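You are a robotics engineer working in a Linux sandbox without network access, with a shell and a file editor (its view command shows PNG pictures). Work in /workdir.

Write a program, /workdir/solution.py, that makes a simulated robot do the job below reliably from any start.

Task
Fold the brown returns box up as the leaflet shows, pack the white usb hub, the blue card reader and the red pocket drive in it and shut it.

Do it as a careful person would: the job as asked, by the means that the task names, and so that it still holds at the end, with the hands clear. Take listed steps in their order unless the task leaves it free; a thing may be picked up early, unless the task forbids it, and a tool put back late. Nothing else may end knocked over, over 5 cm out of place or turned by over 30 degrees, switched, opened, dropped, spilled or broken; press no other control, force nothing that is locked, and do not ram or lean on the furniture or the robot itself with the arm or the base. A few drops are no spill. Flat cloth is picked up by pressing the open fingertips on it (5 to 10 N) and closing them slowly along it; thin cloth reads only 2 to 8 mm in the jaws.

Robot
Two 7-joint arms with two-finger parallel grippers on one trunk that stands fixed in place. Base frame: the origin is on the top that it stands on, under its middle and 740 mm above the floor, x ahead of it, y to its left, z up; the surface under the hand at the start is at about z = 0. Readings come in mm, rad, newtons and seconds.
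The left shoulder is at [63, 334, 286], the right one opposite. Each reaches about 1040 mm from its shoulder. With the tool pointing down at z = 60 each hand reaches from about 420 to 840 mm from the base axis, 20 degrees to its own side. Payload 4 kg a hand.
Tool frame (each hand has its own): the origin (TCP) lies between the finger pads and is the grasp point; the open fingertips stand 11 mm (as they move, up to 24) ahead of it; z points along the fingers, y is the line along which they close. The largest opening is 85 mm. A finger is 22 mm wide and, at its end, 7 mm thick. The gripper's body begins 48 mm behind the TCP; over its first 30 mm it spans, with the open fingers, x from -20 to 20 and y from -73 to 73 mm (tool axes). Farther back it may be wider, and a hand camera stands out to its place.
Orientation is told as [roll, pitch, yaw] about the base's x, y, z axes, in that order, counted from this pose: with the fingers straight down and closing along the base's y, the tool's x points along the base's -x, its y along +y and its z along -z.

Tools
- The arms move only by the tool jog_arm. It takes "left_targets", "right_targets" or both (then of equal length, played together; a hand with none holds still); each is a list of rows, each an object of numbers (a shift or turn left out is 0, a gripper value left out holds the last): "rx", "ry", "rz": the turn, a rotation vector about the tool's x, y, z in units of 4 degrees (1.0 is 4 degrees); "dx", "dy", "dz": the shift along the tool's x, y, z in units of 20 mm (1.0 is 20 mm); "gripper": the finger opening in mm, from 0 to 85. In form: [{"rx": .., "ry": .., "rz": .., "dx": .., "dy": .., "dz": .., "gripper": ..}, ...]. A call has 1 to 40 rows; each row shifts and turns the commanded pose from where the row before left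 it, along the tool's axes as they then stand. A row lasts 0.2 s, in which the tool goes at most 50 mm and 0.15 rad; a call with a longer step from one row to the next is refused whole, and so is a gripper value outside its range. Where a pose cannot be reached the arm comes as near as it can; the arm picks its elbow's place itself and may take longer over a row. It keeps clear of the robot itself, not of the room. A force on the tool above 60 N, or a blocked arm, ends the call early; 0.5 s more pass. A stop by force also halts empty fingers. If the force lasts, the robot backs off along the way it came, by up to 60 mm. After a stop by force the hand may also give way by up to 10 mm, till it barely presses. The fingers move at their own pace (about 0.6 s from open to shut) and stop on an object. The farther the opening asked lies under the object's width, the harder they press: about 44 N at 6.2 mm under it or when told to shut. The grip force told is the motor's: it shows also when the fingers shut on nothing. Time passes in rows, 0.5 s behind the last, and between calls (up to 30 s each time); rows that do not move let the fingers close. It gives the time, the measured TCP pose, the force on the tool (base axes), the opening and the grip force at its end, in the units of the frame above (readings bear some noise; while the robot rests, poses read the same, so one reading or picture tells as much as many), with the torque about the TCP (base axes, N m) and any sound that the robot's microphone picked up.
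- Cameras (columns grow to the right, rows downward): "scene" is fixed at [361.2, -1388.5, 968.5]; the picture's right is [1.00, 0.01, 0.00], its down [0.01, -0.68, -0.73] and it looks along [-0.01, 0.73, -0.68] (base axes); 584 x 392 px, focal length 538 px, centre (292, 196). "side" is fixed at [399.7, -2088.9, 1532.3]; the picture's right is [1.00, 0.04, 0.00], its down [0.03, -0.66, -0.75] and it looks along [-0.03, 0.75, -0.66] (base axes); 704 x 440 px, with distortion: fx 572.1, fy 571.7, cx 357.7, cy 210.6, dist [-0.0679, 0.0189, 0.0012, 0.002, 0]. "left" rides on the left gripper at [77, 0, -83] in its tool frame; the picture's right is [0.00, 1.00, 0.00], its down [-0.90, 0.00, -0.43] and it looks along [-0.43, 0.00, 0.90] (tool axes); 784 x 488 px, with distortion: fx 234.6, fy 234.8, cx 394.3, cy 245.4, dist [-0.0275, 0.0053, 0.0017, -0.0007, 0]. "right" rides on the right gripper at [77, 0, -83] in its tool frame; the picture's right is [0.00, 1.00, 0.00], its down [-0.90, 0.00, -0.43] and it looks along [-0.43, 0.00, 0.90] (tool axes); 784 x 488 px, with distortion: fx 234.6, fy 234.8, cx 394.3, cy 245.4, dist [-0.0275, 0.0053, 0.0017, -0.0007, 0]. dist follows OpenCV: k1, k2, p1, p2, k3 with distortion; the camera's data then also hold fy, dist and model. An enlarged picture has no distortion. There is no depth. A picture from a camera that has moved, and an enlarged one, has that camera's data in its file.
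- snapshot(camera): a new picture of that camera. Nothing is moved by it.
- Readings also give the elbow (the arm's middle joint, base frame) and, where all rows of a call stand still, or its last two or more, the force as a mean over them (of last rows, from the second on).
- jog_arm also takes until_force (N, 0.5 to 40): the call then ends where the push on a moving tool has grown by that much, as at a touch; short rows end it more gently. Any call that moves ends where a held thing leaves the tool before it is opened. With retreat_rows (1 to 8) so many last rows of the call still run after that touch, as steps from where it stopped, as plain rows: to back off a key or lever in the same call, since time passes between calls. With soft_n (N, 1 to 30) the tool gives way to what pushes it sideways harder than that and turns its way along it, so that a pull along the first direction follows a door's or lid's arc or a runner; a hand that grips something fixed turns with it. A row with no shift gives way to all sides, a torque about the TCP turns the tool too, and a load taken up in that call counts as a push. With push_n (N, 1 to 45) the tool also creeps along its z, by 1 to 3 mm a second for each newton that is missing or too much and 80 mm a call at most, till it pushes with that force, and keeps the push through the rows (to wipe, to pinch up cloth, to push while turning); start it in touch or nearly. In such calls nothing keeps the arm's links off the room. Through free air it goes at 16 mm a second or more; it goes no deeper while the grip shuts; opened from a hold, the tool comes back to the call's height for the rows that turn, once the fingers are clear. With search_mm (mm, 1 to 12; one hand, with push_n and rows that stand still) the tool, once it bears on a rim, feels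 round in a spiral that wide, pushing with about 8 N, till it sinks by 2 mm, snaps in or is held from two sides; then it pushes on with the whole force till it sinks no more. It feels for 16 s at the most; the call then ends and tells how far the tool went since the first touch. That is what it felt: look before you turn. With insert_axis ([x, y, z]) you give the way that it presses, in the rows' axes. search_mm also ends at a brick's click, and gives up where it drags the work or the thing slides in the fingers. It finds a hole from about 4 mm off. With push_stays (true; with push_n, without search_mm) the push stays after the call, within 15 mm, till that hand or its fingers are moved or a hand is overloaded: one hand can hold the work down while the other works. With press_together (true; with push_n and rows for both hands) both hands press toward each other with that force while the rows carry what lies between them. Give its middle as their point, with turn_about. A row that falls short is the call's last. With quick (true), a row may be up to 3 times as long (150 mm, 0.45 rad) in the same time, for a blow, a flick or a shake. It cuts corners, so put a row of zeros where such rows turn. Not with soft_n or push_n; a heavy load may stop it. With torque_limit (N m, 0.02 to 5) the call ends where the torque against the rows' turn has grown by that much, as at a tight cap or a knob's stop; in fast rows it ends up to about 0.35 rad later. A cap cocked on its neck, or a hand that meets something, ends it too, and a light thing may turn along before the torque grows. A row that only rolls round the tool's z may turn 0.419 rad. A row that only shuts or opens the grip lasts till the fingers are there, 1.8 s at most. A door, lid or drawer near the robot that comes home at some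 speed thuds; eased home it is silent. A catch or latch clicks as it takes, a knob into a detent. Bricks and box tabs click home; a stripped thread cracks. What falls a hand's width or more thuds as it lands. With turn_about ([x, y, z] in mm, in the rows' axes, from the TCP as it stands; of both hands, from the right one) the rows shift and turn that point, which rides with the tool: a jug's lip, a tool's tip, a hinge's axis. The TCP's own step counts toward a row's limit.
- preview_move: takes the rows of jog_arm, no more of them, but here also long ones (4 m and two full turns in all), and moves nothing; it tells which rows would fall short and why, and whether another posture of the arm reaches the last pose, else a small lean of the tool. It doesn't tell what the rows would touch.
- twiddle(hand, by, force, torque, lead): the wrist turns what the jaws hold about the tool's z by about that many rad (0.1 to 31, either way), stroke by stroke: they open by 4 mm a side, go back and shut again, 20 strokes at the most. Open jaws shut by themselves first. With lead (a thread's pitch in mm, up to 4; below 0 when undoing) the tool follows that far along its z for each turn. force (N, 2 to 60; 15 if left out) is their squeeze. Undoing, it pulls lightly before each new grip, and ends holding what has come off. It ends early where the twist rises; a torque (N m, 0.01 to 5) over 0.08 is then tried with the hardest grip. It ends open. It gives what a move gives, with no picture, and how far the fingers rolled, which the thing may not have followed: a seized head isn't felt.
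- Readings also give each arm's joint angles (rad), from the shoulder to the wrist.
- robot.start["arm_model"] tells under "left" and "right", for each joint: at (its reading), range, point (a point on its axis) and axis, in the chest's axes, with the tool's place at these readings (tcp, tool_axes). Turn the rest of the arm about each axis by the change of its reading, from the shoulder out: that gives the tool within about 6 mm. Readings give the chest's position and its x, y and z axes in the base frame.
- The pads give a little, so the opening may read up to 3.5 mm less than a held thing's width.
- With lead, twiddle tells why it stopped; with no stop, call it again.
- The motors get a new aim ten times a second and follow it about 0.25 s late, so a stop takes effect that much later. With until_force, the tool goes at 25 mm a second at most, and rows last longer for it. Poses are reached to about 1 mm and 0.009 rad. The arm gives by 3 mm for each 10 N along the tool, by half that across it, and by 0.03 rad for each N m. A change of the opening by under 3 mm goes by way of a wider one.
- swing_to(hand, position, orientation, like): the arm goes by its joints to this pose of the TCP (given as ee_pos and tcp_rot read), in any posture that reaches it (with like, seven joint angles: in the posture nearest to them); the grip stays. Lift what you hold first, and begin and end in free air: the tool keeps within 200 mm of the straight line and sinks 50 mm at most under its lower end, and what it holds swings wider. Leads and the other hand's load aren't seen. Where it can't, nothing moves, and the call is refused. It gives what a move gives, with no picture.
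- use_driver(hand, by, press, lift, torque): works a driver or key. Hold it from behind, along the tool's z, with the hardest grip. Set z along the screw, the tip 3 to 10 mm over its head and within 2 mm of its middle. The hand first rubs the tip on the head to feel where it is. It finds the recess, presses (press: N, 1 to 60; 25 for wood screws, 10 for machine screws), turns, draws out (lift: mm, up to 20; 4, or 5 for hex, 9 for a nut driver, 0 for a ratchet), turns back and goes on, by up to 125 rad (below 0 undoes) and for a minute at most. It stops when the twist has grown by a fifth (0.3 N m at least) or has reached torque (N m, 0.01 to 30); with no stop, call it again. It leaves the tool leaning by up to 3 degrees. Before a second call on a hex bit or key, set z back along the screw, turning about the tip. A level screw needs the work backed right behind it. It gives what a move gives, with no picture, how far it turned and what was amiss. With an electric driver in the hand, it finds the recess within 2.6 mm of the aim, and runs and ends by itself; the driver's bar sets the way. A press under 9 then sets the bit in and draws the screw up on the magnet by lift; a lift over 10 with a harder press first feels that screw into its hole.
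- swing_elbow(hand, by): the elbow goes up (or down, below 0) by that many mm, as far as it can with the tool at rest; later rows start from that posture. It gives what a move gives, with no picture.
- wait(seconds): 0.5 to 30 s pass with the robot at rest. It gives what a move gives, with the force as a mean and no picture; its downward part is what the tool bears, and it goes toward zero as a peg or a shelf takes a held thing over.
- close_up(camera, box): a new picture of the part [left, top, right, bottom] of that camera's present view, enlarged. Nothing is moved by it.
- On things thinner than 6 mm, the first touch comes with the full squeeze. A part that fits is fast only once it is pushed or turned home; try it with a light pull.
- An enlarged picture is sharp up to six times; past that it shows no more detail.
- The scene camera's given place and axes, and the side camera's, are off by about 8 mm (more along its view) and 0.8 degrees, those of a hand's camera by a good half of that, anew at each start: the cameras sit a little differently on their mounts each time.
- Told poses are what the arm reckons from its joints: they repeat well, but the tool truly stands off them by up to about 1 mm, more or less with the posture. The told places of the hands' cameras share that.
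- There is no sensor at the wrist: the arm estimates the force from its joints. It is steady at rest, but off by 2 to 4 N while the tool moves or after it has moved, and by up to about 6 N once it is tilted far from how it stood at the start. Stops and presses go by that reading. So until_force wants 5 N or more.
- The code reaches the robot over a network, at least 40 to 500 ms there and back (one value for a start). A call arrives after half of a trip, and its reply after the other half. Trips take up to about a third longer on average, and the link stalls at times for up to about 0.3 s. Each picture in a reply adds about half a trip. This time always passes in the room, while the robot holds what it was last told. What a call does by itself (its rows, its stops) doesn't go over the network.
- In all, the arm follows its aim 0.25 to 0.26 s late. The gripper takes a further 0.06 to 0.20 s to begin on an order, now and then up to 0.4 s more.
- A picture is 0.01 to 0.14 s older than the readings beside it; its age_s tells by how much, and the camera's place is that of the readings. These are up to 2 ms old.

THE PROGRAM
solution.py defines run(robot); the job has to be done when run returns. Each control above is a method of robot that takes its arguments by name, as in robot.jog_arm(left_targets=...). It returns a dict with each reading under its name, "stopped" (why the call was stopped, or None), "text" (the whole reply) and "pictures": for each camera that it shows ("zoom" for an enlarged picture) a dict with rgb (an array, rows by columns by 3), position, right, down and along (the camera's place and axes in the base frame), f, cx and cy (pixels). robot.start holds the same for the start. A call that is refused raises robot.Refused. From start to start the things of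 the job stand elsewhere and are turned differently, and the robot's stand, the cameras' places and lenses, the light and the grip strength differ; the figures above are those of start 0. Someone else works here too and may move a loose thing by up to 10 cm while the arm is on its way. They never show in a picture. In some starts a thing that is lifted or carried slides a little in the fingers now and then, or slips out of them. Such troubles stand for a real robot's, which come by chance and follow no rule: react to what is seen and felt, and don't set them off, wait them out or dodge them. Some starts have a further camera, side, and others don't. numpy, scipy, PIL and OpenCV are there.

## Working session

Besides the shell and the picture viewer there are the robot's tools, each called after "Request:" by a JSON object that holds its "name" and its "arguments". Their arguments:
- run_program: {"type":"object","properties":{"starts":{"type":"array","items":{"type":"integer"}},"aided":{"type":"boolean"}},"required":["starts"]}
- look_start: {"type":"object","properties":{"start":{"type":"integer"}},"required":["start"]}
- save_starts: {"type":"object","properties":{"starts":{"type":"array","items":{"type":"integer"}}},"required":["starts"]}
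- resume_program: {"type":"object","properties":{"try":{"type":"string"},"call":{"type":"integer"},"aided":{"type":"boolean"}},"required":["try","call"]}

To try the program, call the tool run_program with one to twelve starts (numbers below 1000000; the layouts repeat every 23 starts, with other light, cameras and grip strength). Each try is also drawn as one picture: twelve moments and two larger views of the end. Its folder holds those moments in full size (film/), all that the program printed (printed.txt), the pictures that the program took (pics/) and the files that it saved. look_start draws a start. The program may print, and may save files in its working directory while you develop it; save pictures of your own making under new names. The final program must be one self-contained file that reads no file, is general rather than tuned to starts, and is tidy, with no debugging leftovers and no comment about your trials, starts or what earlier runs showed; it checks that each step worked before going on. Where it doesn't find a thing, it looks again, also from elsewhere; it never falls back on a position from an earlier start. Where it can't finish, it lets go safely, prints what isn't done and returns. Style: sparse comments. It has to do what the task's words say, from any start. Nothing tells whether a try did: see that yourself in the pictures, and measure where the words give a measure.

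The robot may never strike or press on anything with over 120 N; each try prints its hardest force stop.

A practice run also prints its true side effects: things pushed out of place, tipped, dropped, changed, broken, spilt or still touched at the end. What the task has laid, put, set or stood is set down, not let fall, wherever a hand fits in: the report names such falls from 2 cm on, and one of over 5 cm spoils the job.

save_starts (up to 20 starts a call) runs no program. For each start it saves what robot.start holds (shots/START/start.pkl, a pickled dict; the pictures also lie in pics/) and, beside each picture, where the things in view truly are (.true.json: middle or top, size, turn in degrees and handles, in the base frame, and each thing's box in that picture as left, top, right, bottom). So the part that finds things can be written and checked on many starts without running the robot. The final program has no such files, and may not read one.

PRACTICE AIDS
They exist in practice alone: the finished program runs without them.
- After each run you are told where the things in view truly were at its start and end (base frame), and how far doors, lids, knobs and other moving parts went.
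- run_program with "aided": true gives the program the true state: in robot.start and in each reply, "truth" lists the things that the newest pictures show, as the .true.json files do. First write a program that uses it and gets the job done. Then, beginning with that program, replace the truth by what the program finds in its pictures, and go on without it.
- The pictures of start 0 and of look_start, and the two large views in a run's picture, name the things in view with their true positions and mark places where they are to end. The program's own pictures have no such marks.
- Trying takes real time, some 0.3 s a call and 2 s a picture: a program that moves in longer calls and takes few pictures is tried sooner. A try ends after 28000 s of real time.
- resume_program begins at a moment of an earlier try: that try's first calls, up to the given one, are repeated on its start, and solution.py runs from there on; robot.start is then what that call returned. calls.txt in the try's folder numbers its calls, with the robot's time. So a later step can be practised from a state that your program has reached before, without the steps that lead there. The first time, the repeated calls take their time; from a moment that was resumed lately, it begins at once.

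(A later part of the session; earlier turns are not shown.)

Request:
{"name": "run_program", "arguments": {"starts": [230,231,232,233,234,235,236,237,238,239,240,241], "aided": true}}

```text
start 230: the program ran to its end; ended at 1156 s after 410 calls; force stops 1, the hardest at 64 N; side effects: none; picture: runs/062_start230/film.png
truly, at the start (base frame, mm): brown returns box middle [245.0, -365.0, 2.0], turned 54.0 degrees; white usb hub middle [523.0, -701.0, 9.0], turned -44.0 degrees; brown returns box inside top [243.0, -364.0, 3.0], turned 54.0 degrees; blue card reader middle [529.0, -495.0, 9.0], turned 25.0 degrees; red pocket drive middle [661.0, -484.0, 8.0], turned 167.0 degrees; brown returns box inner wall middle [381.0, -462.0, 2.0], turned to -0.0 degrees (shut 90.0, open 0.0); brown returns box wall top middle [357.0, -445.0, 2.0], turned to -0.0 degrees (shut 90.0, open 0.0); brown returns box left front ear middle [261.0, -527.0, 2.0], turned to -0.0 degrees (shut 90.0, open 0.0); brown returns box front wall middle [333.0, -428.0, 2.0], turned to -0.0 degrees (shut 90.0, open 0.0); box leaflet middle [486.0, -160.0, 133.0], turned -48.0 degrees; brown returns box left side middle [173.0, -465.0, 2.0], turned to 0.0 degrees (shut 90.0, open 0.0); brown returns box right front ear middle [404.0, -327.0, 2.0], turned to -0.0 degrees (shut 90.0, open 0.0); brown returns box right side middle [317.0, -264.0, 2.0], turned to 0.0 degrees (shut 90.0, open 0.0); brown returns box left back ear middle [86.0, -402.0, 2.0], turned to 0.0 degrees (shut 90.0, open 0.0); brown returns box back wall middle [157.0, -301.0, 2.0], turned to -0.0 degrees (shut 90.0, open 0.0); brown returns box right back ear middle [229.0, -202.0, 2.0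], turned to 0.0 degrees (shut 90.0, open 0.0)
truly, at the end (base frame, mm): brown returns box middle [391.0, -528.0, 2.0], turned 43.0 degrees; white usb hub middle [669.0, -676.0, 9.0], turned -136.0 degrees; brown returns box inside top [390.0, -527.0, 3.0], turned 43.0 degrees; blue card reader middle [182.0, -33.0, 9.0], turned 44.0 degrees; red pocket drive middle [661.0, -484.0, 8.0], turned 167.0 degrees; brown returns box left back ear middle [286.0, -516.0, 31.0], turned to 85.6 degrees (shut 90.0, open 0.0); brown returns box left side middle [319.0, -595.0, 28.0], turned to 84.9 degrees (shut 90.0, open 0.0); brown returns box right back ear middle [387.0, -423.0, 29.0], turned to 85.7 degrees (shut 90.0, open 0.0); box leaflet middle [486.0, -160.0, 133.0], turned -48.0 degrees; brown returns box back wall middle [318.0, -448.0, 2.0], turned to -0.0 degrees (shut 90.0, open 0.0); brown returns box lid flap middle [182.0, -300.0, 2.0], turned to 0.1 degrees (shut 90.0, open 0.0); brown returns box right lid wing middle [329.0, -294.0, 2.0], turned to 0.2 degrees (shut 90.0, open 0.0); brown returns box left lid wing middle [163.0, -446.0, 2.0], turned to 0.2 degrees (shut 90.0, open 0.0); brown returns box lid middle [249.0, -372.0, 2.0], turned to 0.0 degrees (shut 90.0, open 0.0); brown returns box inner wall middle [467.0, -610.0, 69.0], turned to 1.5 degrees (shut 90.0, open 0.0); brown returns box left front ear middle [394.0, -634.0, 31.0], turned to 85.3 degrees (shut 90.0, open 0.0)
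truly, parts that move: brown returns box inner wall turns from 90 (shut) to 0 (open) degrees: -0 at the start, -0 to 14.6 on the way, 1.5 at the end; brown returns box wall top turns from 90 (shut) to 0 (open) degrees: -0 at the start, -0.1 to 113.5 on the way, 63.9 at the end; brown returns box left front ear turns from 90 (shut) to 0 (open) degrees: -0 at the start, -14.6 to 145.3 on the way, 85.3 at the end; brown returns box front wall turns from 90 (shut) to 0 (open) degrees: -0 at the start, -0 to 92.2 on the way, 42.1 at the end; brown returns box left side turns from 90 (shut) to 0 (open) degrees: 0 at the start, 0 to 141.7 on the way, 84.9 at the end; brown returns box right front ear turns from 90 (shut) to 0 (open) degrees: -0 at the start, -27.9 to 144.5 on the way, 85 at the end; brown returns box right side turns from 90 (shut) to 0 (open) degrees: 0 at the start, 0 to 146.6 on the way, 88 at the end; brown returns box left back ear turns from 90 (shut) to 0 (open) degrees: 0 at the start, -14.6 to 146.2 on the way, 85.6 at the end
4 t917 r2363     creased r tip [  0.4 -75.8  57.6] F [-1.7 -0.9  9.3] op 0.0 
#316 t928 r2384     rolled r tip [  0.5 -47.2  20.9] F [ 0.1 -2.6 -0.1] op 0.0 
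#323 t946 r2417   look err[1.1 -3.2 -0.7] (np.int64(210), np.int64(0)) front 45/41 rim 42/67 inner 25/2 | true (391 -528 43.0) rim=67 front=41
#323 t946 r2417 == step 7 rim place (417 -546 44.5)
#323 t946 r2417 team 35.0 right 1 [ -3.8 197.8  28.9] [-2.2 -1.3 -9.7]
#327 t958 r2434   glance l err[-2.0 -1.9 -1.0] held err[1.1 -3.2 -0.7] (np.int64(106), np.int64(3))
#328 t958 r2436   glance r err[5.3 -8.6 -0.7] held err[1.1 -3.2 -0.7] (np.int64(31), np.int64(4))
#333 t967 r2452   glance r err[5.4 -8.3 -0.8] held err[1.1 -3.2 -0.7] (np.int64(30), np.int64(1))
#343 t986 r2492     creased r tip [ -0.1 -75.5  56.1] F [-0.2 -0.4  0.6] op 0.0 
#345 t997 r2512     rolled r tip [ -0.1 -48.1  20.6] F [-1.  -0.4  0.7] op 0.0 
#352 t1017 r2543   look err[1.1 -3.0 -0.8] (np.int64(203), np.int64(0)) front 43/41 rim 42/66 inner 25/2 | true (391 -528 43.0) rim=66
#352 t1017 r2543 == step 7 rim place (417 -546 44.5)
#352 t1017 r2543 team 35.0 right 1 [ -3.8 197.8  28.9] [-2.2 -1.3 -9.7]
#356 t1028 r2559   glance l err[-1.9 -1.6 -1.0] held err[1.1 -3.0 -0.8] (np.int64(106), np.int64(1))
#357 t1028 r2562   glance r err[4.8 -6.4 -1.0] held err[1.1 -3.0 -0.8] (np.int64(32), np.int64(3))
#362 t1037 r2578   glance r err[4.7 -6.0 -0.9] held err[1.1 -3.0 -0.8] (np.int64(32), np.int64(5))
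#372 t1056 r2616     creased r tip [ -0.5 -74.5  56.1] F [-0.8 -0.5  1.4] op 0.0 
#374 t1067 r2634     rolled r tip [ -0.5 -47.   20.1] F [-0.5 -2.1  0.2] op 0.0 
#381 t1086 r2658   look err[1.7 -2.7 -0.8] (np.int64(213), np.int64(0)) front 43/42 rim 42/65 inner 26/2 | true (391 -528 43.0) 
#381 t1086 r2658 == step 7 rim place (417 -546 44.5)
#381 t1086 r2658 team 35.0 right 1 [ -3.8 197.8  28.9] [-2.2 -1.3 -9.7]
#385 t1097 r2671   glance l err[-1.6 -1.4 -1.0] held err[1.7 -2.7 -0.8] (np.int64(104), np.int64(2))
#386 t1097 r2672   glance r err[4.2 -4.8 -0.7] held err[1.7 -2.7 -0.8] (np.int64(37), np.int64(1))
#391 t1106 r2685   glance r err[4.4 -4.6 -1.0] held err[1.7 -2.7 -0.8] (np.int64(38), np.int64(1))
#401 t1126 r2721     creased r tip [ -0.6 -75.1  56.8] F [-0.8 -0.8 -1. ] op 0.0 
#403 t1137 r2740     rolled r tip [  1.  -47.5  20.6] F [ 0.3 -2.1 -0.5] op 0.0 
#410 t1155 r2769   look err[1.8 -2.6 -0.8] (np.int64(209), np.int64(0)) front 44/42 rim 40/64 inner 25/2 | true (391 -528 43.0) rim=64
#410 t1155 r2769 FAILED the rim is not folded

start 231: the program ran to its end; ended at 2004 s after 683 calls; force stops 0; side effects: none; picture: runs/062_start231/film.png
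truly, at the start (base frame, mm): brown returns box middle [147.0, 180.0, 2.0], turned 6.0 degrees; white usb hub middle [220.0, -244.0, 9.0], turned 34.0 degrees; brown returns box inside top [147.0, 181.0, 3.0], turned 6.0 degrees; blue card reader middle [8.0, -226.0, 9.0], turned 8.0 degrees; red pocket drive middle [169.0, -126.0, 8.0], turned 103.0 degrees; box leaflet middle [498.0, 158.0, 133.0], turned -84.0 degrees; brown returns box right front ear middle [280.0, 85.0, 2.0], turned to -0.0 degrees (shut 90.0, open 0.0)
truly, at the end (base frame, mm): brown returns box middle [329.0, -284.0, 2.0], turned 10.0 degrees; white usb hub middle [325.0, -236.0, 12.0], turned -172.0 degrees; brown returns box inside top [328.0, -282.0, 3.0], turned 10.0 degrees; blue card reader middle [373.0, -286.0, 12.0], turned 9.0 degrees; red pocket drive middle [288.0, -301.0, 11.0], turned -172.0 degrees; brown returns box wall top middle [343.0, -361.0, 55.0], turned to 83.6 degrees (shut 90.0, open 0.0); brown returns box front wall middle [343.0, -364.0, 28.0], turned to 89.5 degrees (shut 90.0, open 0.0); brown returns box inner wall middle [342.0, -357.0, 29.0], turned to 95.6 degrees (shut 90.0, open 0.0); brown returns box left side middle [234.0, -301.0, 28.0], turned to 90.5 degrees (shut 90.0, open 0.0); brown returns box lid flap middle [341.0, -353.0, 26.0], turned to 85.1 degrees (shut 90.0, open 0.0); brown returns box left lid wing middle [238.0, -296.0, 31.0], turned to 91.2 degrees (shut 90.0, open 0.0); brown returns box lid middle [327.0, -277.0, 51.0], turned to 94.7 degrees (shut 90.0, open 0.0); brown returns box right front ear middle [408.0, -349.0, 28.0], turned to 89.6 degrees (shut 90.0, open 0.0)
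truly, parts that move: brown returns box right front ear turns from 90 (shut) to 0 (open) degrees: -0 at the start, -27.9 to 145.6 on the way, 89.6 at the end; brown returns box right back ear turns from 90 (shut) to 0 (open) degrees: 0 at the start, -27.9 to 146 on the way, 89.5 at the end; brown returns box back wall turns from 90 (shut) to 0 (open) degrees: -0 at the start, -0.8 to 90.5 on the way, 87.8 at the end; brown returns box right side turns from 90 (shut) to 0 (open) degrees: 0 at the start, 0 to 146.6 on the way, 90.9 at the end; brown returns box right lid wing turns from 90 (shut) to 0 (open) degrees: 0 at the start, 0 to 152.8 on the way, 89.6 at the end; brown returns box lid turns from 90 (shut) to 0 (open) degrees: 0 at the start, -0.2 to 94.7 on the way, 94.7 at the end; brown returns box front wall turns from 90 (shut) to 0 (open) degrees: -0 at the start, -0.4 to 91.9 on the way, 89.5 at the end; brown returns box left back ear turns from 90 (shut) to 0 (open) degrees: 0 at the start, -23.1 to 146.1 on the way, 89.5 at the end
r3509     (-60, 74) r tip [ -1.8 -77.4  66.8] F [-0.  -5.5 -4.5] op 0.0 
#589 t1663 r3513     pressed l tip [ 0.1 16.8 86.9] F [0.7 6.4 8.8] op 40.3 
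#590 t1665 r3517     (-54, 69) r tip [ -1.9 -71.2  62.4] F [ 0.9 -4.7 -5. ] op 0.0 
#591 t1668 r3522     (-95, 72) r tip [  -1.2 -113.1   66.1] F [-0.3 -2.2 -3.3] op 0.0 
#592 t1670 r3527     shut l tip [ 0.3 15.5 75.8] F [ 1.5  5.8 12. ] op 40.3 
#593 t1672 r3532     shut l tip [ 0.3 15.5 75.8] F [ 1.5  5.9 12.1] op 40.3 
#594 t1675 r3536     shut l tip [ 0.3 15.6 75.8] F [ 1.6  6.  12.1] op 40.3 
#605 t1715 r3601   look err[-5.1 10.7 -1.2] (np.int64(150), np.int64(18)) back 56/50 lid 41/45 flap 71/56 ear-- 81/90 ear++ 81/88 | true (326 -287 12.0) back=50 side+=91 lid=45 rim=83 inner=96 wing-=92 flap=56
#605 t1715 r3601 == step 13 lid place (323 -293 14.9)
#605 t1715 r3601 team 23.7 left 3 [   4.9 -106.    48.6] [-2.9  5.3 -8. ]
#613 t1741 r3633   glance NO r held err[-5.1 10.7 -1.2] (np.int64(32), np.int64(59))
Trouble: the box is not where it was
#618 t1752 r3647   hunt ['red pocket drive']
#629 t1791 r3691   hunted err[2.4 -0.8 0.3]
#629 t1791 r3691   look err[-1.8 3.2 -0.8] (np.int64(158), np.int64(1)) flap 71/56 ear-- 81/90 ear++ 81/88 | true (326 -287 12.0) 
#629 t1791 r3691 == step 13 lid place (323 -293 14.9)
#629 t1791 r3691 team 26.4 left 3 [   4.9 -106.    48.6] [-2.9  5.3 -8. ]
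#634 t1810 r3710   glance r err[0.4 0.1 -0.8] held err[-1.8 3.2 -0.8] (np.int64(82), np.int64(5))
#635 t1810 r3713   glance l err[-2.2 -0.8 -0.8] held err[-1.8 3.2 -0.8] (np.int64(94), np.int64(12))
#637 t1815 r3719   glance l err[-2.0 0.3 -0.8] held err[-0.8 0.2 -0.8] (np.int64(97), np.int64(13))
#638 t1824 r3737     hooked l tip [-0.5 17.5 82.1] F [ 0.9  2.7 -0.2] op 40.7 
#639 t1826 r3742     (-112, 80) r tip [  -2.  -125.6   74.8] F [-1.7 -0.6 -2.1] op 0.0 
#640 t1830 r3750     (-60, 74) r tip [ -1.8 -73.8  67.2] F [ 0.8 -4.9 -5.8] op 0.0 
#641 t1833 r3755     pressed l tip [ 0.6 15.6 86.4] F [-0.2  3.4  8.7] op 41.0 
#642 t1835 r3760     (-54, 69) r tip [ -1.4 -66.7  64. ] F [-0.8 -3.8 -3.6] op 0.0 
#643 t1838 r3767     (-95, 72) r tip [  -2.  -108.3   67.1] F [ 0.3 -0.2 -1.5] op 0.0 
#644 t1840 r3773     shut l tip [ 0.7 15.3 57.5] F [ 0.2  2.6 11.3] op 40.7 
#645 t1843 r3777     shut l tip [ 0.6 14.8 57.5] F [ 0.5  1.9 11.8] op 40.7 
#646 t1845 r3783     shut l tip [ 0.6 14.8 57.5] F [ 0.5  1.9 11.8] op 40.7 
#652 t1861 r3813   hunt ['red pocket drive']
#683 t2004 r3988 FAILED the red pocket drive is not to be seen

start 232: the program ran to its end; ended at 272 s after 67 calls; force stops 0; side effects: none; picture: runs/062_start232/film.png
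truly, at the start (base frame, mm): brown returns box middle [243.0, -404.0, 2.0], turned 33.0 degrees; white usb hub middle [458.0, -654.0, 9.0], turned 87.0 degrees; brown returns box inside top [242.0, -403.0, 3.0], turned 33.0 degrees; blue card reader middle [512.0, -562.0, 9.0], turned 86.0 degrees; red pocket drive middle [633.0, -498.0, 8.0], turned -173.0 degrees; box leaflet middle [429.0, -115.0, 133.0], turned -39.0 degrees; brown returns box inner wall middle [333.0, -545.0, 2.0], turned to -0.0 degrees (shut 90.0, open 0.0); brown returns box wall top middle [317.0, -520.0, 2.0], turned to -0.0 degrees (shut 90.0, open 0.0); brown returns box right front ear middle [404.0, -428.0, 2.0], turned to -0.0 degrees (shut 90.0, open 0.0); brown returns box front wall middle [301.0, -495.0, 2.0], turned to -0.0 degrees (shut 90.0, open 0.0); brown returns box right lid wing middle [222.0, -163.0, 2.0], turned to 0.0 degrees (shut 90.0, open 0.0); brown returns box left front ear middle [197.0, -561.0, 2.0], turned to -0.0 degrees (shut 90.0, open 0.0); brown returns box right side middle [346.0, -338.0, 2.0], turned to 0.0 degrees (shut 90.0, open 0.0); brown returns box right back ear middle [288.0, -247.0, 2.0], turned to 0.0 degrees (shut 90.0, open 0.0)
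truly, at the end (base frame, mm): brown returns box middle [243.0, -404.0, 2.0], turned 33.0 degrees; white usb hub middle [458.0, -655.0, 9.0], turned 87.0 degrees; brown returns box inside top [242.0, -403.0, 3.0], turned 33.0 degrees; blue card reader middle [518.0, -630.0, 9.0], turned 84.0 degrees; red pocket drive middle [633.0, -498.0, 8.0], turned -173.0 degrees; brown returns box right back ear middle [288.0, -247.0, 2.0], turned to 0.0 degrees (shut 90.0, open 0.0); brown returns box back wall middle [184.0, -313.0, 2.0], turned to -0.0 degrees (shut 90.0, open 0.0); box leaflet middle [429.0, -115.0, 133.0], turned -39.0 degrees; brown returns box right side middle [346.0, -338.0, 2.0], turned to 0.0 degrees (shut 90.0, open 0.0); brown returns box right lid wing middle [222.0, -163.0, 2.0], turned to 0.0 degrees (shut 90.0, open 0.0); brown returns box lid middle [129.0, -226.0, 2.0], turned to 0.0 degrees (shut 90.0, open 0.0); brown returns box right front ear middle [404.0, -428.0, 2.0], turned to -0.0 degrees (shut 90.0, open 0.0); brown returns box front wall middle [301.0, -495.0, 2.0], turned to -0.0 degrees (shut 90.0, open 0.0); brown returns box left back ear middle [81.0, -380.0, 2.0], turned to 0.0 degrees (shut 90.0, open 0.0); brown returns box left side middle [139.0, -471.0, 2.0], turned to 0.0 degrees (shut 90.0, open 0.0); brown returns box wall top middle [317.0, -520.0, 2.0], turned to -0.0 degrees (shut 90.0, open 0.0)
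truly, parts that move: brown returns box inner wall turns from 90 (shut) to 0 (open) degrees: -0 at the start, -0 to -0 on the way, -0 at the end; brown returns box wall top turns from 90 (shut) to 0 (open) degrees: -0 at the start, -0 to -0 on the way, -0 at the end; brown returns box right front ear turns from 90 (shut) to 0 (open) degrees: -0 at the start, -0 to -0 on the way, -0 at the end; brown returns box front wall turns from 90 (shut) to 0 (open) degrees: -0 at the start, -0 to -0 on the way, -0 at the end; brown returns box right lid wing turns from 90 (shut) to 0 (open) degrees: 0 at the start, 0 to 0 on the way, 0 at the end; brown returns box left front ear turns from 90 (shut) to 0 (open) degrees: -0 at the start, -0 to -0 on the way, -0 at the end; brown returns box right side turns from 90 (shut) to 0 (open) degrees: 0 at the start, 0 to 0 on the way, 0 at the end; brown returns box right back ear turns from 90 (shut) to 0 (open) degrees: 0 at the start, 0 to 0 on the way, 0 at the end
#6 t4 r16 calibrate: box err[-3.1 1.7 -0.2] wall (array([0.7, 0.7]), np.float64(408.3587078770947)) leaflet err[-1.8 0.7 0.1]
#21 t57 r115 calibrated 6 err[-0.6 -1.1 -0.4] [0. 0. 0. 0. 0. 0.] [-3.2 -3.2  8.  -0.2  0.1 -0.1] [-0.2 -0.2  5.2 -0.1  0.1 -0.1] [0. 0. 0. 0. 0. 0.]
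#21 t57 r175 surveyed table (348 -220 45.0) [348.9 647.8] wall (array([0.7, 0.7]), np.float64(449.26024254262046)) leaflet err[0.8 0.2 0.2] err[-0.5 -1.2 0.0] err[-1.5 -1.2 -0.4] err[-0.9 1.1 -0.1]
#21 t57 r962 plan (461 -501 45.0) (283 -340 -142.5)
#21 t57 r962 == step 0 side+ place (461 -501 45.0)
#21 t57 r1064 transfer blue card reader right [ 510.5 -563.2] [ 573.7 -769.6]
#24 t91 r1093   spot blue True err[-1.4 0.9 -0.3] (np.int64(40), np.int64(0))
#27 t96 r1099     clasp r tip [ 140.5 -277.3    0.1] F [-0.6  0.4  1.3] op 0.0 
Trouble: the right hand holds 0 mm in place of 42
#31 t115 r1122   look err[-1.2 0.4 -0.5] (np.int64(148), np.int64(0)) | true (243 -404 33.0) 
#31 t115 r1122 == step 0 side+ place (461 -501 45.0)
#31 t115 r1176 transfer white usb hub right [ 456.2 -651.8] [ 559.6 -783.8]
#34 t140 r1201   spot white True err[-0.7 -1.0 -0.2] (np.int64(44), np.int64(0))
Trouble: the right hand met something beside the white usb hub
#40 t153 r1220   look err[-1.0 -0.0 -0.5] (np.int64(148), np.int64(0)) | true (243 -404 33.0) 
#40 t153 r1220 == step 0 side+ place (461 -501 45.0)
#40 t153 r1240 transfer white usb hub right [ 456.4 -652.3] [ 559.6 -783.8]
#43 t178 r1265   spot white True err[-0.7 -1.3 -0.2] (np.int64(44), np.int64(0))
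Trouble: the right hand met something beside the white usb hub
#49 t191 r1284   look err[-0.7 -0.3 -0.5] (np.int64(150), np.int64(1)) | true (243 -404 33.0) 
#49 t191 r1284 == step 0 side+ place (461 -501 45.0)
#49 t191 r1332 transfer white usb hub right [ 456.7 -652.7] [ 559.6 -783.8]
#52 t219 r1360   spot white True err[-0.8 -1.4 -0.3] (np.int64(44), np.int64(0))
Trouble: the right hand met something beside the white usb hub
#58 t232 r1378   look err[-0.9 0.1 -0.5] (np.int64(148), np.int64(0)) | true (243 -404 33.0) 
#58 t232 r1378 == step 0 side+ place (461 -501 45.0)
#58 t232 r1430 transfer blue card reader right [ 515.9 -629.6] [ 573.7 -769.6]
#61 t259 r1451   spot blue True err[-0.7 -0.8 -0.2] (np.int64(40), np.int64(0))
Trouble: the right hand met something beside the blue card reader
#67 t272 r1466   look err[-0.9 -0.1 -0.5] (np.int64(147), np.int64(0)) | true (243 -404 33.0) 
#67 t272 r1466 FAILED the ('side', 1) is not folded

start 233: the program ran to its end; ended at 1683 s after 622 calls; force stops 0; side effects: none; picture: runs/062_start233/film.png
truly, at the start (base frame, mm): brown returns box middle [250.0, -263.0, 2.0], turned 55.0 degrees; white usb hub middle [393.0, -637.0, 9.0], turned -27.0 degrees; brown returns box inside top [248.0, -262.0, 3.0], turned 55.0 degrees; blue card reader middle [408.0, -495.0, 9.0], turned 69.0 degrees; red pocket drive middle [514.0, -371.0, 8.0], turned -109.0 degrees; box leaflet middle [475.0, -56.0, 133.0], turned -51.0 degrees; brown returns box right side middle [320.0, -162.0, 2.0], turned to 0.0 degrees (shut 90.0, open 0.0); brown returns box right back ear middle [231.0, -101.0, 2.0], turned to 0.0 degrees (shut 90.0, open 0.0); brown returns box right front ear middle [408.0, -223.0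, 2.0], turned to -0.0 degrees (shut 90.0, open 0.0); brown returns box right lid wing middle [137.0, -48.0, 2.0], turned to 0.0 degrees (shut 90.0, open 0.0); brown returns box inner wall middle [387.0, -359.0, 2.0], turned to -0.0 degrees (shut 90.0, open 0.0); brown returns box left front ear middle [268.0, -425.0, 2.0], turned to -0.0 degrees (shut 90.0, open 0.0); brown returns box wall top middle [363.0, -342.0, 2.0], turned to -0.0 degrees (shut 90.0, open 0.0); brown returns box back wall middle [161.0, -201.0, 2.0], turned to -0.0 degrees (shut 90.0, open 0.0); brown returns box front wall middle [339.0, -325.0, 2.0], turned to -0.0 degrees (shut 90.0, open 0.0); brown returns box lid middle [76.0, -143.0, 2.0], turned to 0.0 degrees (shut 90.0, open 0.0)
truly, at the end (base frame, mm): brown returns box middle [260.0, -416.0, 2.0], turned -3.0 degrees; white usb hub middle [254.0, -369.0, 12.0], turned 178.0 degrees; brown returns box inside top [260.0, -415.0, 3.0], turned -3.0 degrees; blue card reader middle [294.0, -433.0, 12.0], turned -3.0 degrees; red pocket drive middle [209.0, -432.0, 11.0], turned -3.0 degrees; box leaflet middle [475.0, -56.0, 133.0], turned -51.0 degrees; brown returns box right lid wing middle [350.0, -419.0, 44.0], turned to 94.6 degrees (shut 90.0, open 0.0); brown returns box right side middle [356.0, -421.0, 28.0], turned to 90.9 degrees (shut 90.0, open 0.0); brown returns box right front ear middle [323.0, -498.0, 28.0], turned to 89.6 degrees (shut 90.0, open 0.0); brown returns box back wall middle [264.0, -334.0, 28.0], turned to 87.1 degrees (shut 90.0, open 0.0); brown returns box right back ear middle [331.0, -342.0, 28.0], turned to 89.5 degrees (shut 90.0, open 0.0); brown returns box wall top middle [256.0, -495.0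, 55.0], turned to 83.2 degrees (shut 90.0, open 0.0); brown returns box lid flap middle [256.0, -486.0, 52.0], turned to 91.8 degrees (shut 90.0, open 0.0); brown returns box left back ear middle [198.0, -335.0, 27.0], turned to 89.5 degrees (shut 90.0, open 0.0); brown returns box lid middle [260.0, -408.0, 64.0], turned to 85.7 degrees (shut 90.0, open 0.0); brown returns box inner wall middle [256.0, -491.0, 29.0], turned to 95.9 degrees (shut 90.0, open 0.0)
truly, parts that move: brown returns box right side turns from 90 (shut) to 0 (open) degrees: 0 at the start, 0 to 146 on the way, 90.9 at the end; brown returns box right back ear turns from 90 (shut) to 0 (open) degrees: 0 at the start, -27.4 to 145.5 on the way, 89.5 at the end; brown returns box right front ear turns from 90 (shut) to 0 (open) degrees: -0 at the start, -27.4 to 145.7 on the way, 89.6 at the end; brown returns box right lid wing turns from 90 (shut) to 0 (open) degrees: 0 at the start, 0 to 159.1 on the way, 94.6 at the end; brown returns box inner wall turns from 90 (shut) to 0 (open) degrees: -0 at the start, -0 to 109 on the way, 95.9 at the end; brown returns box left front ear turns from 90 (shut) to 0 (open) degrees: -0 at the start, -19.4 to 144.3 on the way, 89.6 at the end; brown returns box wall top turns from 90 (shut) to 0 (open) degrees: -0 at the start, -0.1 to 98.2 on the way, 83.2 at the end; brown returns box back wall turns from 90 (shut) to 0 (open) degrees: -0 at the start, -0.7 to 90.5 on the way, 87.1 at the end
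48.6] [ 2.9  5.3 -8. ]
#538 t1387 r3359   glance r err[3.2 -0.1 -0.7] held err[1.1 1.7 -0.2] (np.int64(86), np.int64(0))
#539 t1387 r3362   glance l err[-2.7 1.6 0.5] held err[1.1 1.7 -0.2] (np.int64(82), np.int64(1))
#541 t1390 r3367   glance l err[-2.9 2.5 0.4] held err[1.1 0.7 -0.2] (np.int64(67), np.int64(2))
#542 t1398 r3385     hooked l tip [ 0.2 16.8 82. ] F [ 1.3  0.8 -1.3] op 40.3 
#543 t1400 r3389     (-112, 80) r tip [   2.6 -123.3   75.2] F [-0.4 -0.8  1.1] op 0.0 
#544 t1404 r3397     (-60, 74) r tip [  2.9 -71.8  68.1] F [ 1.1 -3.7 -2.2] op 0.0 
#545 t1406 r3403     pressed l tip [ 1.1 15.7 86.5] F [-0.6  3.7 10.7] op 40.9 
#546 t1408 r3406     (-54, 69) r tip [  2.9 -64.3  62.6] F [ 1.3 -3.8 -2.3] op 0.0 
#547 t1410 r3412     (-95, 72) r tip [   2.5 -106.2   66.3] F [ 2.9 -1.5 -1. ] op 0.0 
#548 t1412 r3416     shut l tip [ 0.6 14.9 78.7] F [-0.9  2.  11.4] op 40.9 
#549 t1415 r3420     shut l tip [ 0.4 15.  78.3] F [-1.  2. 12.] op 40.9 
#550 t1417 r3424     shut l tip [ 0.4 15.  78.3] F [-1.   2.  11.9] op 40.9 
#566 t1482 r3513   look err[-0.3 -2.2 -0.9] (np.int64(240), np.int64(11)) back 49/49 lid 43/43 flap 64/62 | true (258 -413 -2.0) back=49 lid=43 flap=62
#566 t1482 r3513 == step 13 lid place (248 -403 -0.3)
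#566 t1482 r3513 team 35.0 left 3 [  -4.9 -106.    48.6] [ 2.9  5.3 -8. ]
#571 t1492 r3523   glance r err[3.0 0.4 -1.3] held err[-0.3 -2.2 -0.9] (np.int64(85), np.int64(5))
#572 t1492 r3525   glance l err[-3.4 0.4 -0.5] held err[-0.3 -2.2 -0.9] (np.int64(52), np.int64(14))
#574 t1496 r3529   glance l err[-3.5 1.8 -0.3] held err[-0.3 -2.2 -0.9] (np.int64(59), np.int64(16))
#575 t1506 r3544     hooked l tip [-0.4 17.4 81.2] F [-0.8 -2.4 -1.2] op 39.2 
#576 t1508 r3549     (-112, 80) r tip [   1.6 -122.4   74.9] F [-0.1 -1.4  1.2] op 0.0 
#577 t1511 r3557     (-60, 74) r tip [  1.2 -71.1  68.1] F [ 1.4 -3.6 -1.7] op 0.0 
#578 t1514 r3562     pressed l tip [ 0.5 15.7 75.3] F [-1.   2.   8.7] op 39.6 
#579 t1515 r3567     (-54, 69) r tip [  1.3 -68.4  62.7] F [-0.  -7.8  1.4] op 0.0 
#580 t1518 r3571     (-95, 72) r tip [   0.5 -105.7   66.3] F [ 0.1 -0.2 -0.3] op 0.0 
#581 t1520 r3575     shut l tip [ 0.6 14.8 66.6] F [-0.9  0.6 11.2] op 39.6 
#582 t1522 r3578     shut l tip [ 0.4 14.2 66.5] F [-0.1 -0.2 10.9] op 39.6 
#583 t1524 r3581     shut l tip [ 0.4 14.1 66.4] F [-0.4 -0.1 11.7] op 39.6 
#589 t1539 r3606   hunt ['white usb hub']
Trouble: no free way for the left hand
#622 t1683 r3793 FAILED the white usb hub is not to be seen

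start 234: the program ran to its end; ended at 2101 s after 742 calls; force stops 0; side effects: none; picture: runs/062_start234/film.png
truly, at the start (base frame, mm): brown returns box middle [146.0, 151.0, 2.0], turned -6.0 degrees; white usb hub middle [68.0, -182.0, 9.0], turned -55.0 degrees; brown returns box inside top [146.0, 153.0, 3.0], turned -6.0 degrees; blue card reader middle [336.0, -11.0, 9.0], turned -28.0 degrees; red pocket drive middle [178.0, -183.0, 8.0], turned -140.0 degrees; box leaflet middle [410.0, 271.0, 133.0], turned -88.0 degrees; brown returns box right front ear middle [256.0, 31.0, 2.0], turned to -0.0 degrees (shut 90.0, open 0.0); brown returns box right lid wing middle [282.0, 352.0, 2.0], turned to 0.0 degrees (shut 90.0, open 0.0); brown returns box right back ear middle [280.0, 244.0, 2.0], turned to 0.0 degrees (shut 90.0, open 0.0); brown returns box right side middle [268.0, 137.0, 2.0], turned to 0.0 degrees (shut 90.0, open 0.0); brown returns box inner wall middle [127.0, -15.0, 2.0], turned to -0.0 degrees (shut 90.0, open 0.0); brown returns box wall top middle [131.0, 14.0, 2.0], turned to -0.0 degrees (shut 90.0, open 0.0); brown returns box front wall middle [134.0, 43.0, 2.0], turned to -0.0 degrees (shut 90.0, open 0.0)
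truly, at the end (base frame, mm): brown returns box middle [413.0, -275.0, 2.0], turned 37.0 degrees; white usb hub middle [383.0, -235.0, 12.0], turned 37.0 degrees; brown returns box inside top [412.0, -274.0, 3.0], turned 37.0 degrees; blue card reader middle [453.0, -252.0, 12.0], turned 38.0 degrees; red pocket drive middle [386.0, -305.0, 11.0], turned 38.0 degrees; brown returns box lid flap middle [360.0, -206.0, 207.0], turned to 51.8 degrees (shut 90.0, open 0.0); brown returns box right lid wing middle [431.0, -148.0, 120.0], turned to 91.4 degrees (shut 90.0, open 0.0); brown returns box lid middle [346.0, -187.0, 118.0], turned to 44.7 degrees (shut 90.0, open 0.0); brown returns box right back ear middle [418.0, -171.0, 28.0], turned to 87.6 degrees (shut 90.0, open 0.0); brown returns box left lid wing middle [285.0, -259.0, 120.0], turned to 90.5 degrees (shut 90.0, open 0.0); brown returns box right side middle [489.0, -217.0, 28.0], turned to 90.5 degrees (shut 90.0, open 0.0); brown returns box back wall middle [353.0, -196.0, 22.0], turned to 49.4 degrees (shut 90.0, open 0.0); brown returns box left back ear middle [312.0, -253.0, 28.0], turned to 87.8 degrees (shut 90.0, open 0.0); brown returns box right front ear middle [514.0, -297.0, 28.0], turned to 89.6 degrees (shut 90.0, open 0.0); brown returns box wall top middle [461.0, -337.0, 55.0], turned to 83.7 degrees (shut 90.0, open 0.0); box leaflet middle [410.0, 271.0, 133.0], turned -88.0 degrees
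truly, parts that move: brown returns box right front ear turns from 90 (shut) to 0 (open) degrees: -0 at the start, -25.2 to 145 on the way, 89.6 at the end; brown returns box right lid wing turns from 90 (shut) to 0 (open) degrees: 0 at the start, 0 to 153.6 on the way, 91.4 at the end; brown returns box right back ear turns from 90 (shut) to 0 (open) degrees: 0 at the start, -25.2 to 145.2 on the way, 87.6 at the end; brown returns box right side turns from 90 (shut) to 0 (open) degrees: 0 at the start, 0 to 145.3 on the way, 90.5 at the end; brown returns box inner wall turns from 90 (shut) to 0 (open) degrees: -0 at the start, -0 to 105.9 on the way, 95.5 at the end; brown returns box wall top turns from 90 (shut) to 0 (open) degrees: -0 at the start, -0.4 to 98.6 on the way, 83.7 at the end; brown returns box front wall turns from 90 (shut) to 0 (open) degrees: -0 at the start, -0.1 to 91.1 on the way, 89.5 at the end; brown returns box back wall turns from 90 (shut) to 0 (open) degrees: -0 at the start, -0.3 to 90.5 on the way, 49.4 at the end
8 
#614 t1646 r3573     shut l tip [-0.6 16.2 78. ] F [-0.3  4.  12. ] op 40.8 
#615 t1648 r3577     shut l tip [-0.6 16.2 78. ] F [-0.2  3.8 12. ] op 40.8 
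#621 t1663 r3603   look err[-0.9 -0.4 0.8] (np.int64(249), np.int64(4)) back 68/72 lid 60/56 flap 66/54 | true (416 -278 37.0) ear++=88 inner=96 rim=83 back=72 lid=56 ear-+=88 flap=54
#621 t1663 r3603 == step 13 lid place (405 -264 37.5)
#621 t1663 r3603 team 31.8 left 3 [  -4.9 -106.    48.6] [ 2.9  5.3 -8. ]
#626 t1677 r3617   glance r err[-0.7 -0.5 0.5] held err[-0.9 -0.4 0.8] (np.int64(93), np.int64(1))
#627 t1677 r3619   glance NO l held err[-0.9 -0.4 0.8] (np.int64(54), np.int64(53))
Trouble: the box is not where it was
#643 t1725 r3686   hunt ['red pocket drive', 'white usb hub']
#680 t1871 r3876   hunted err[-1.1 3.9 -0.7] err[-1.6 0.2 -0.6]
#680 t1871 r3876   look err[-2.6 5.0 0.0] (np.int64(70), np.int64(22)) flap 67/54 | true (416 -278 37.0) ear++=86 back=49 lid=44 ear-+=86
#680 t1871 r3876 == step 13 lid place (405 -264 37.5)
#680 t1871 r3876 team 28.7 left 3 [  -4.9 -106.    48.6] [ 2.9  5.3 -8. ]
#687 t1900 r3898   glance r err[-0.9 -0.4 0.3] held err[-2.6 5.0 0.0] (np.int64(86), np.int64(4))
#688 t1900 r3899   glance l err[1.4 1.6 -0.1] held err[-2.6 5.0 0.0] (np.int64(83), np.int64(14))
#690 t1904 r3904   glance l err[1.0 2.0 0.2] held err[0.4 1.0 0.0] (np.int64(86), np.int64(15))
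#691 t1913 r3915     hooked l tip [ 0.  17.1 83. ] F [-0.3  1.1  1.2] op 40.0 
#692 t1915 r3917     (-112, 80) r tip [   1.2 -126.6   74.6] F [ 2.5 -0.3 -2.7] op 0.0 
#693 t1918 r3922     (-60, 74) r tip [  0.7 -76.6  67.1] F [ 1.2 -4.  -7.1] op 0.0 
#694 t1921 r3925     pressed l tip [ 0.5 17.7 88.8] F [1.1 6.6 9.5] op 40.8 
#695 t1922 r3928     (-54, 69) r tip [  1.  -72.7  62.8] F [ 0.  -7.7 -1.8] op 0.0 
#696 t1925 r3933     (-95, 72) r tip [   0.5 -110.1   65.9] F [ 2.2 -0.6 -2.2] op 0.0 
#697 t1927 r3937     shut l tip [ 0.4 16.2 75.9] F [-0.4  3.9 11.9] op 40.8 
#698 t1930 r3941     shut l tip [ 0.4 16.2 75.8] F [-0.5  4.  11.8] op 40.8 
#699 t1932 r3945     shut l tip [ 0.2 16.1 75.7] F [ 0.7  5.4 12.4] op 40.8 
#705 t1947 r3973   hunt ['white usb hub']
#728 t2047 r4083   hunted err[-1.9 9.5 -0.4]
#728 t2047 r4083   look err[-0.5 -0.6 1.0] (np.int64(129), np.int64(83)) back 67/49 lid 61/45 flap 70/52 | true (413 -275 37.0) side+=90 ear-+=88 side-=91 flap=52
#728 t2047 r4083 == step 13 lid place (405 -264 37.5)
Trouble: no spot for the white usb hub
#742 t2101 r4133 FAILED the box is not to be made out

start 235: the program did not end by itself; ended at 107 s after 33 calls; force stops 0; side effects: none; picture: runs/062_start235/film.png
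truly, at the start (base frame, mm): brown returns box middle [115.0, 156.0, 2.0], turned 10.0 degrees; white usb hub middle [191.0, -254.0, 9.0], turned 161.0 degrees; brown returns box inside top [114.0, 158.0, 3.0], turned 10.0 degrees; blue card reader middle [208.0, -120.0, 9.0], turned 91.0 degrees; red pocket drive middle [354.0, -99.0, 8.0], turned 4.0 degrees; box leaflet middle [470.0, 247.0, 133.0], turned -103.0 degrees; brown returns box right side middle [236.0, 179.0, 2.0], turned to 0.0 degrees (shut 90.0, open 0.0); brown returns box right front ear middle [255.0, 73.0, 2.0], turned to -0.0 degrees (shut 90.0, open 0.0); brown returns box right back ear middle [216.0, 284.0, 2.0], turned to 0.0 degrees (shut 90.0, open 0.0)
truly, at the end (base frame, mm): brown returns box middle [115.0, 156.0, 2.0], turned 10.0 degrees; white usb hub middle [191.0, -254.0, 9.0], turned 161.0 degrees; blue card reader middle [208.0, -120.0, 9.0], turned 91.0 degrees; red pocket drive middle [354.0, -99.0, 8.0], turned 4.0 degrees; brown returns box right lid wing middle [186.0, 388.0, 2.0], turned to 0.0 degrees (shut 90.0, open 0.0); box leaflet middle [470.0, 247.0, 133.0], turned -103.0 degrees; brown returns box right back ear middle [216.0, 284.0, 2.0], turned to 0.0 degrees (shut 90.0, open 0.0); brown returns box lid flap middle [59.0, 461.0, 2.0], turned to 0.0 degrees (shut 90.0, open 0.0); brown returns box lid middle [76.0, 364.0, 2.0], turned to 0.0 degrees (shut 90.0, open 0.0); brown returns box right side middle [236.0, 179.0, 2.0], turned to 0.0 degrees (shut 90.0, open 0.0); brown returns box back wall middle [95.0, 263.0, 2.0], turned to -0.0 degrees (shut 90.0, open 0.0); brown returns box inner wall middle [145.0, -8.0, 2.0], turned to -0.0 degrees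 (shut 90.0, open 0.0)
truly, parts that move: brown returns box right side turns from 90 (shut) to 0 (open) degrees: 0 at the start, 0 to 0 on the way, 0 at the end; brown returns box right front ear turns from 90 (shut) to 0 (open) degrees: -0 at the start, -0 to -0 on the way, -0 at the end; brown returns box right back ear turns from 90 (shut) to 0 (open) degrees: 0 at the start, 0 to 0 on the way, 0 at the end; brown returns box back wall turns from 90 (shut) to 0 (open) degrees: -0 at the start, -0 to -0 on the way, -0 at the end; brown returns box right lid wing turns from 90 (shut) to 0 (open) degrees: 0 at the start, 0 to 0 on the way, 0 at the end; brown returns box lid turns from 90 (shut) to 0 (open) degrees: 0 at the start, 0 to 0 on the way, 0 at the end; brown returns box front wall turns from 90 (shut) to 0 (open) degrees: -0 at the start, -0 to -0 on the way, -0 at the end; brown returns box left back ear turns from 90 (shut) to 0 (open) degrees: 0 at the start, 0 to 0 on the way, 0 at the end
#6 t4 r23 calibrate: box err[2.9 6.7 0.7] wall (array([ 1., -0.]), np.float64(614.6754181456372)) leaflet err[3.9 5.4 -0.4]
#24 t61 r106 calibrated 6 err[-0.1 0.4 0.2] [0. 0. 0. 0. 0. 0.] [-3.4 -4.2 -1.2  0.2 -0.1 -0.2] [-1.6 -0.3 -2.5  0.  -0.2  0.4] [0. 0. 0. 0. 0. 0.]
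#24 t61 r162   hunt ['white usb hub']
#33 t106 r243   hunted err[-0.1 1.3 -0.3]
#33 t106 r243 surveyed table (292 199 89.9) [646.9 348.7] wall (array([ 1., -0.]), np.float64(650.0152989422529)) leaflet err[1.6 -2.0 -0.4] err[-1.5 0.2 -0.6] err[-0.7 0.6 -0.8] err[-0.1 1.3 -0.3]

start 236: the program ran to its end; ended at 1880 s after 655 calls; force stops 0; side effects: none; picture: runs/062_start236/film.png
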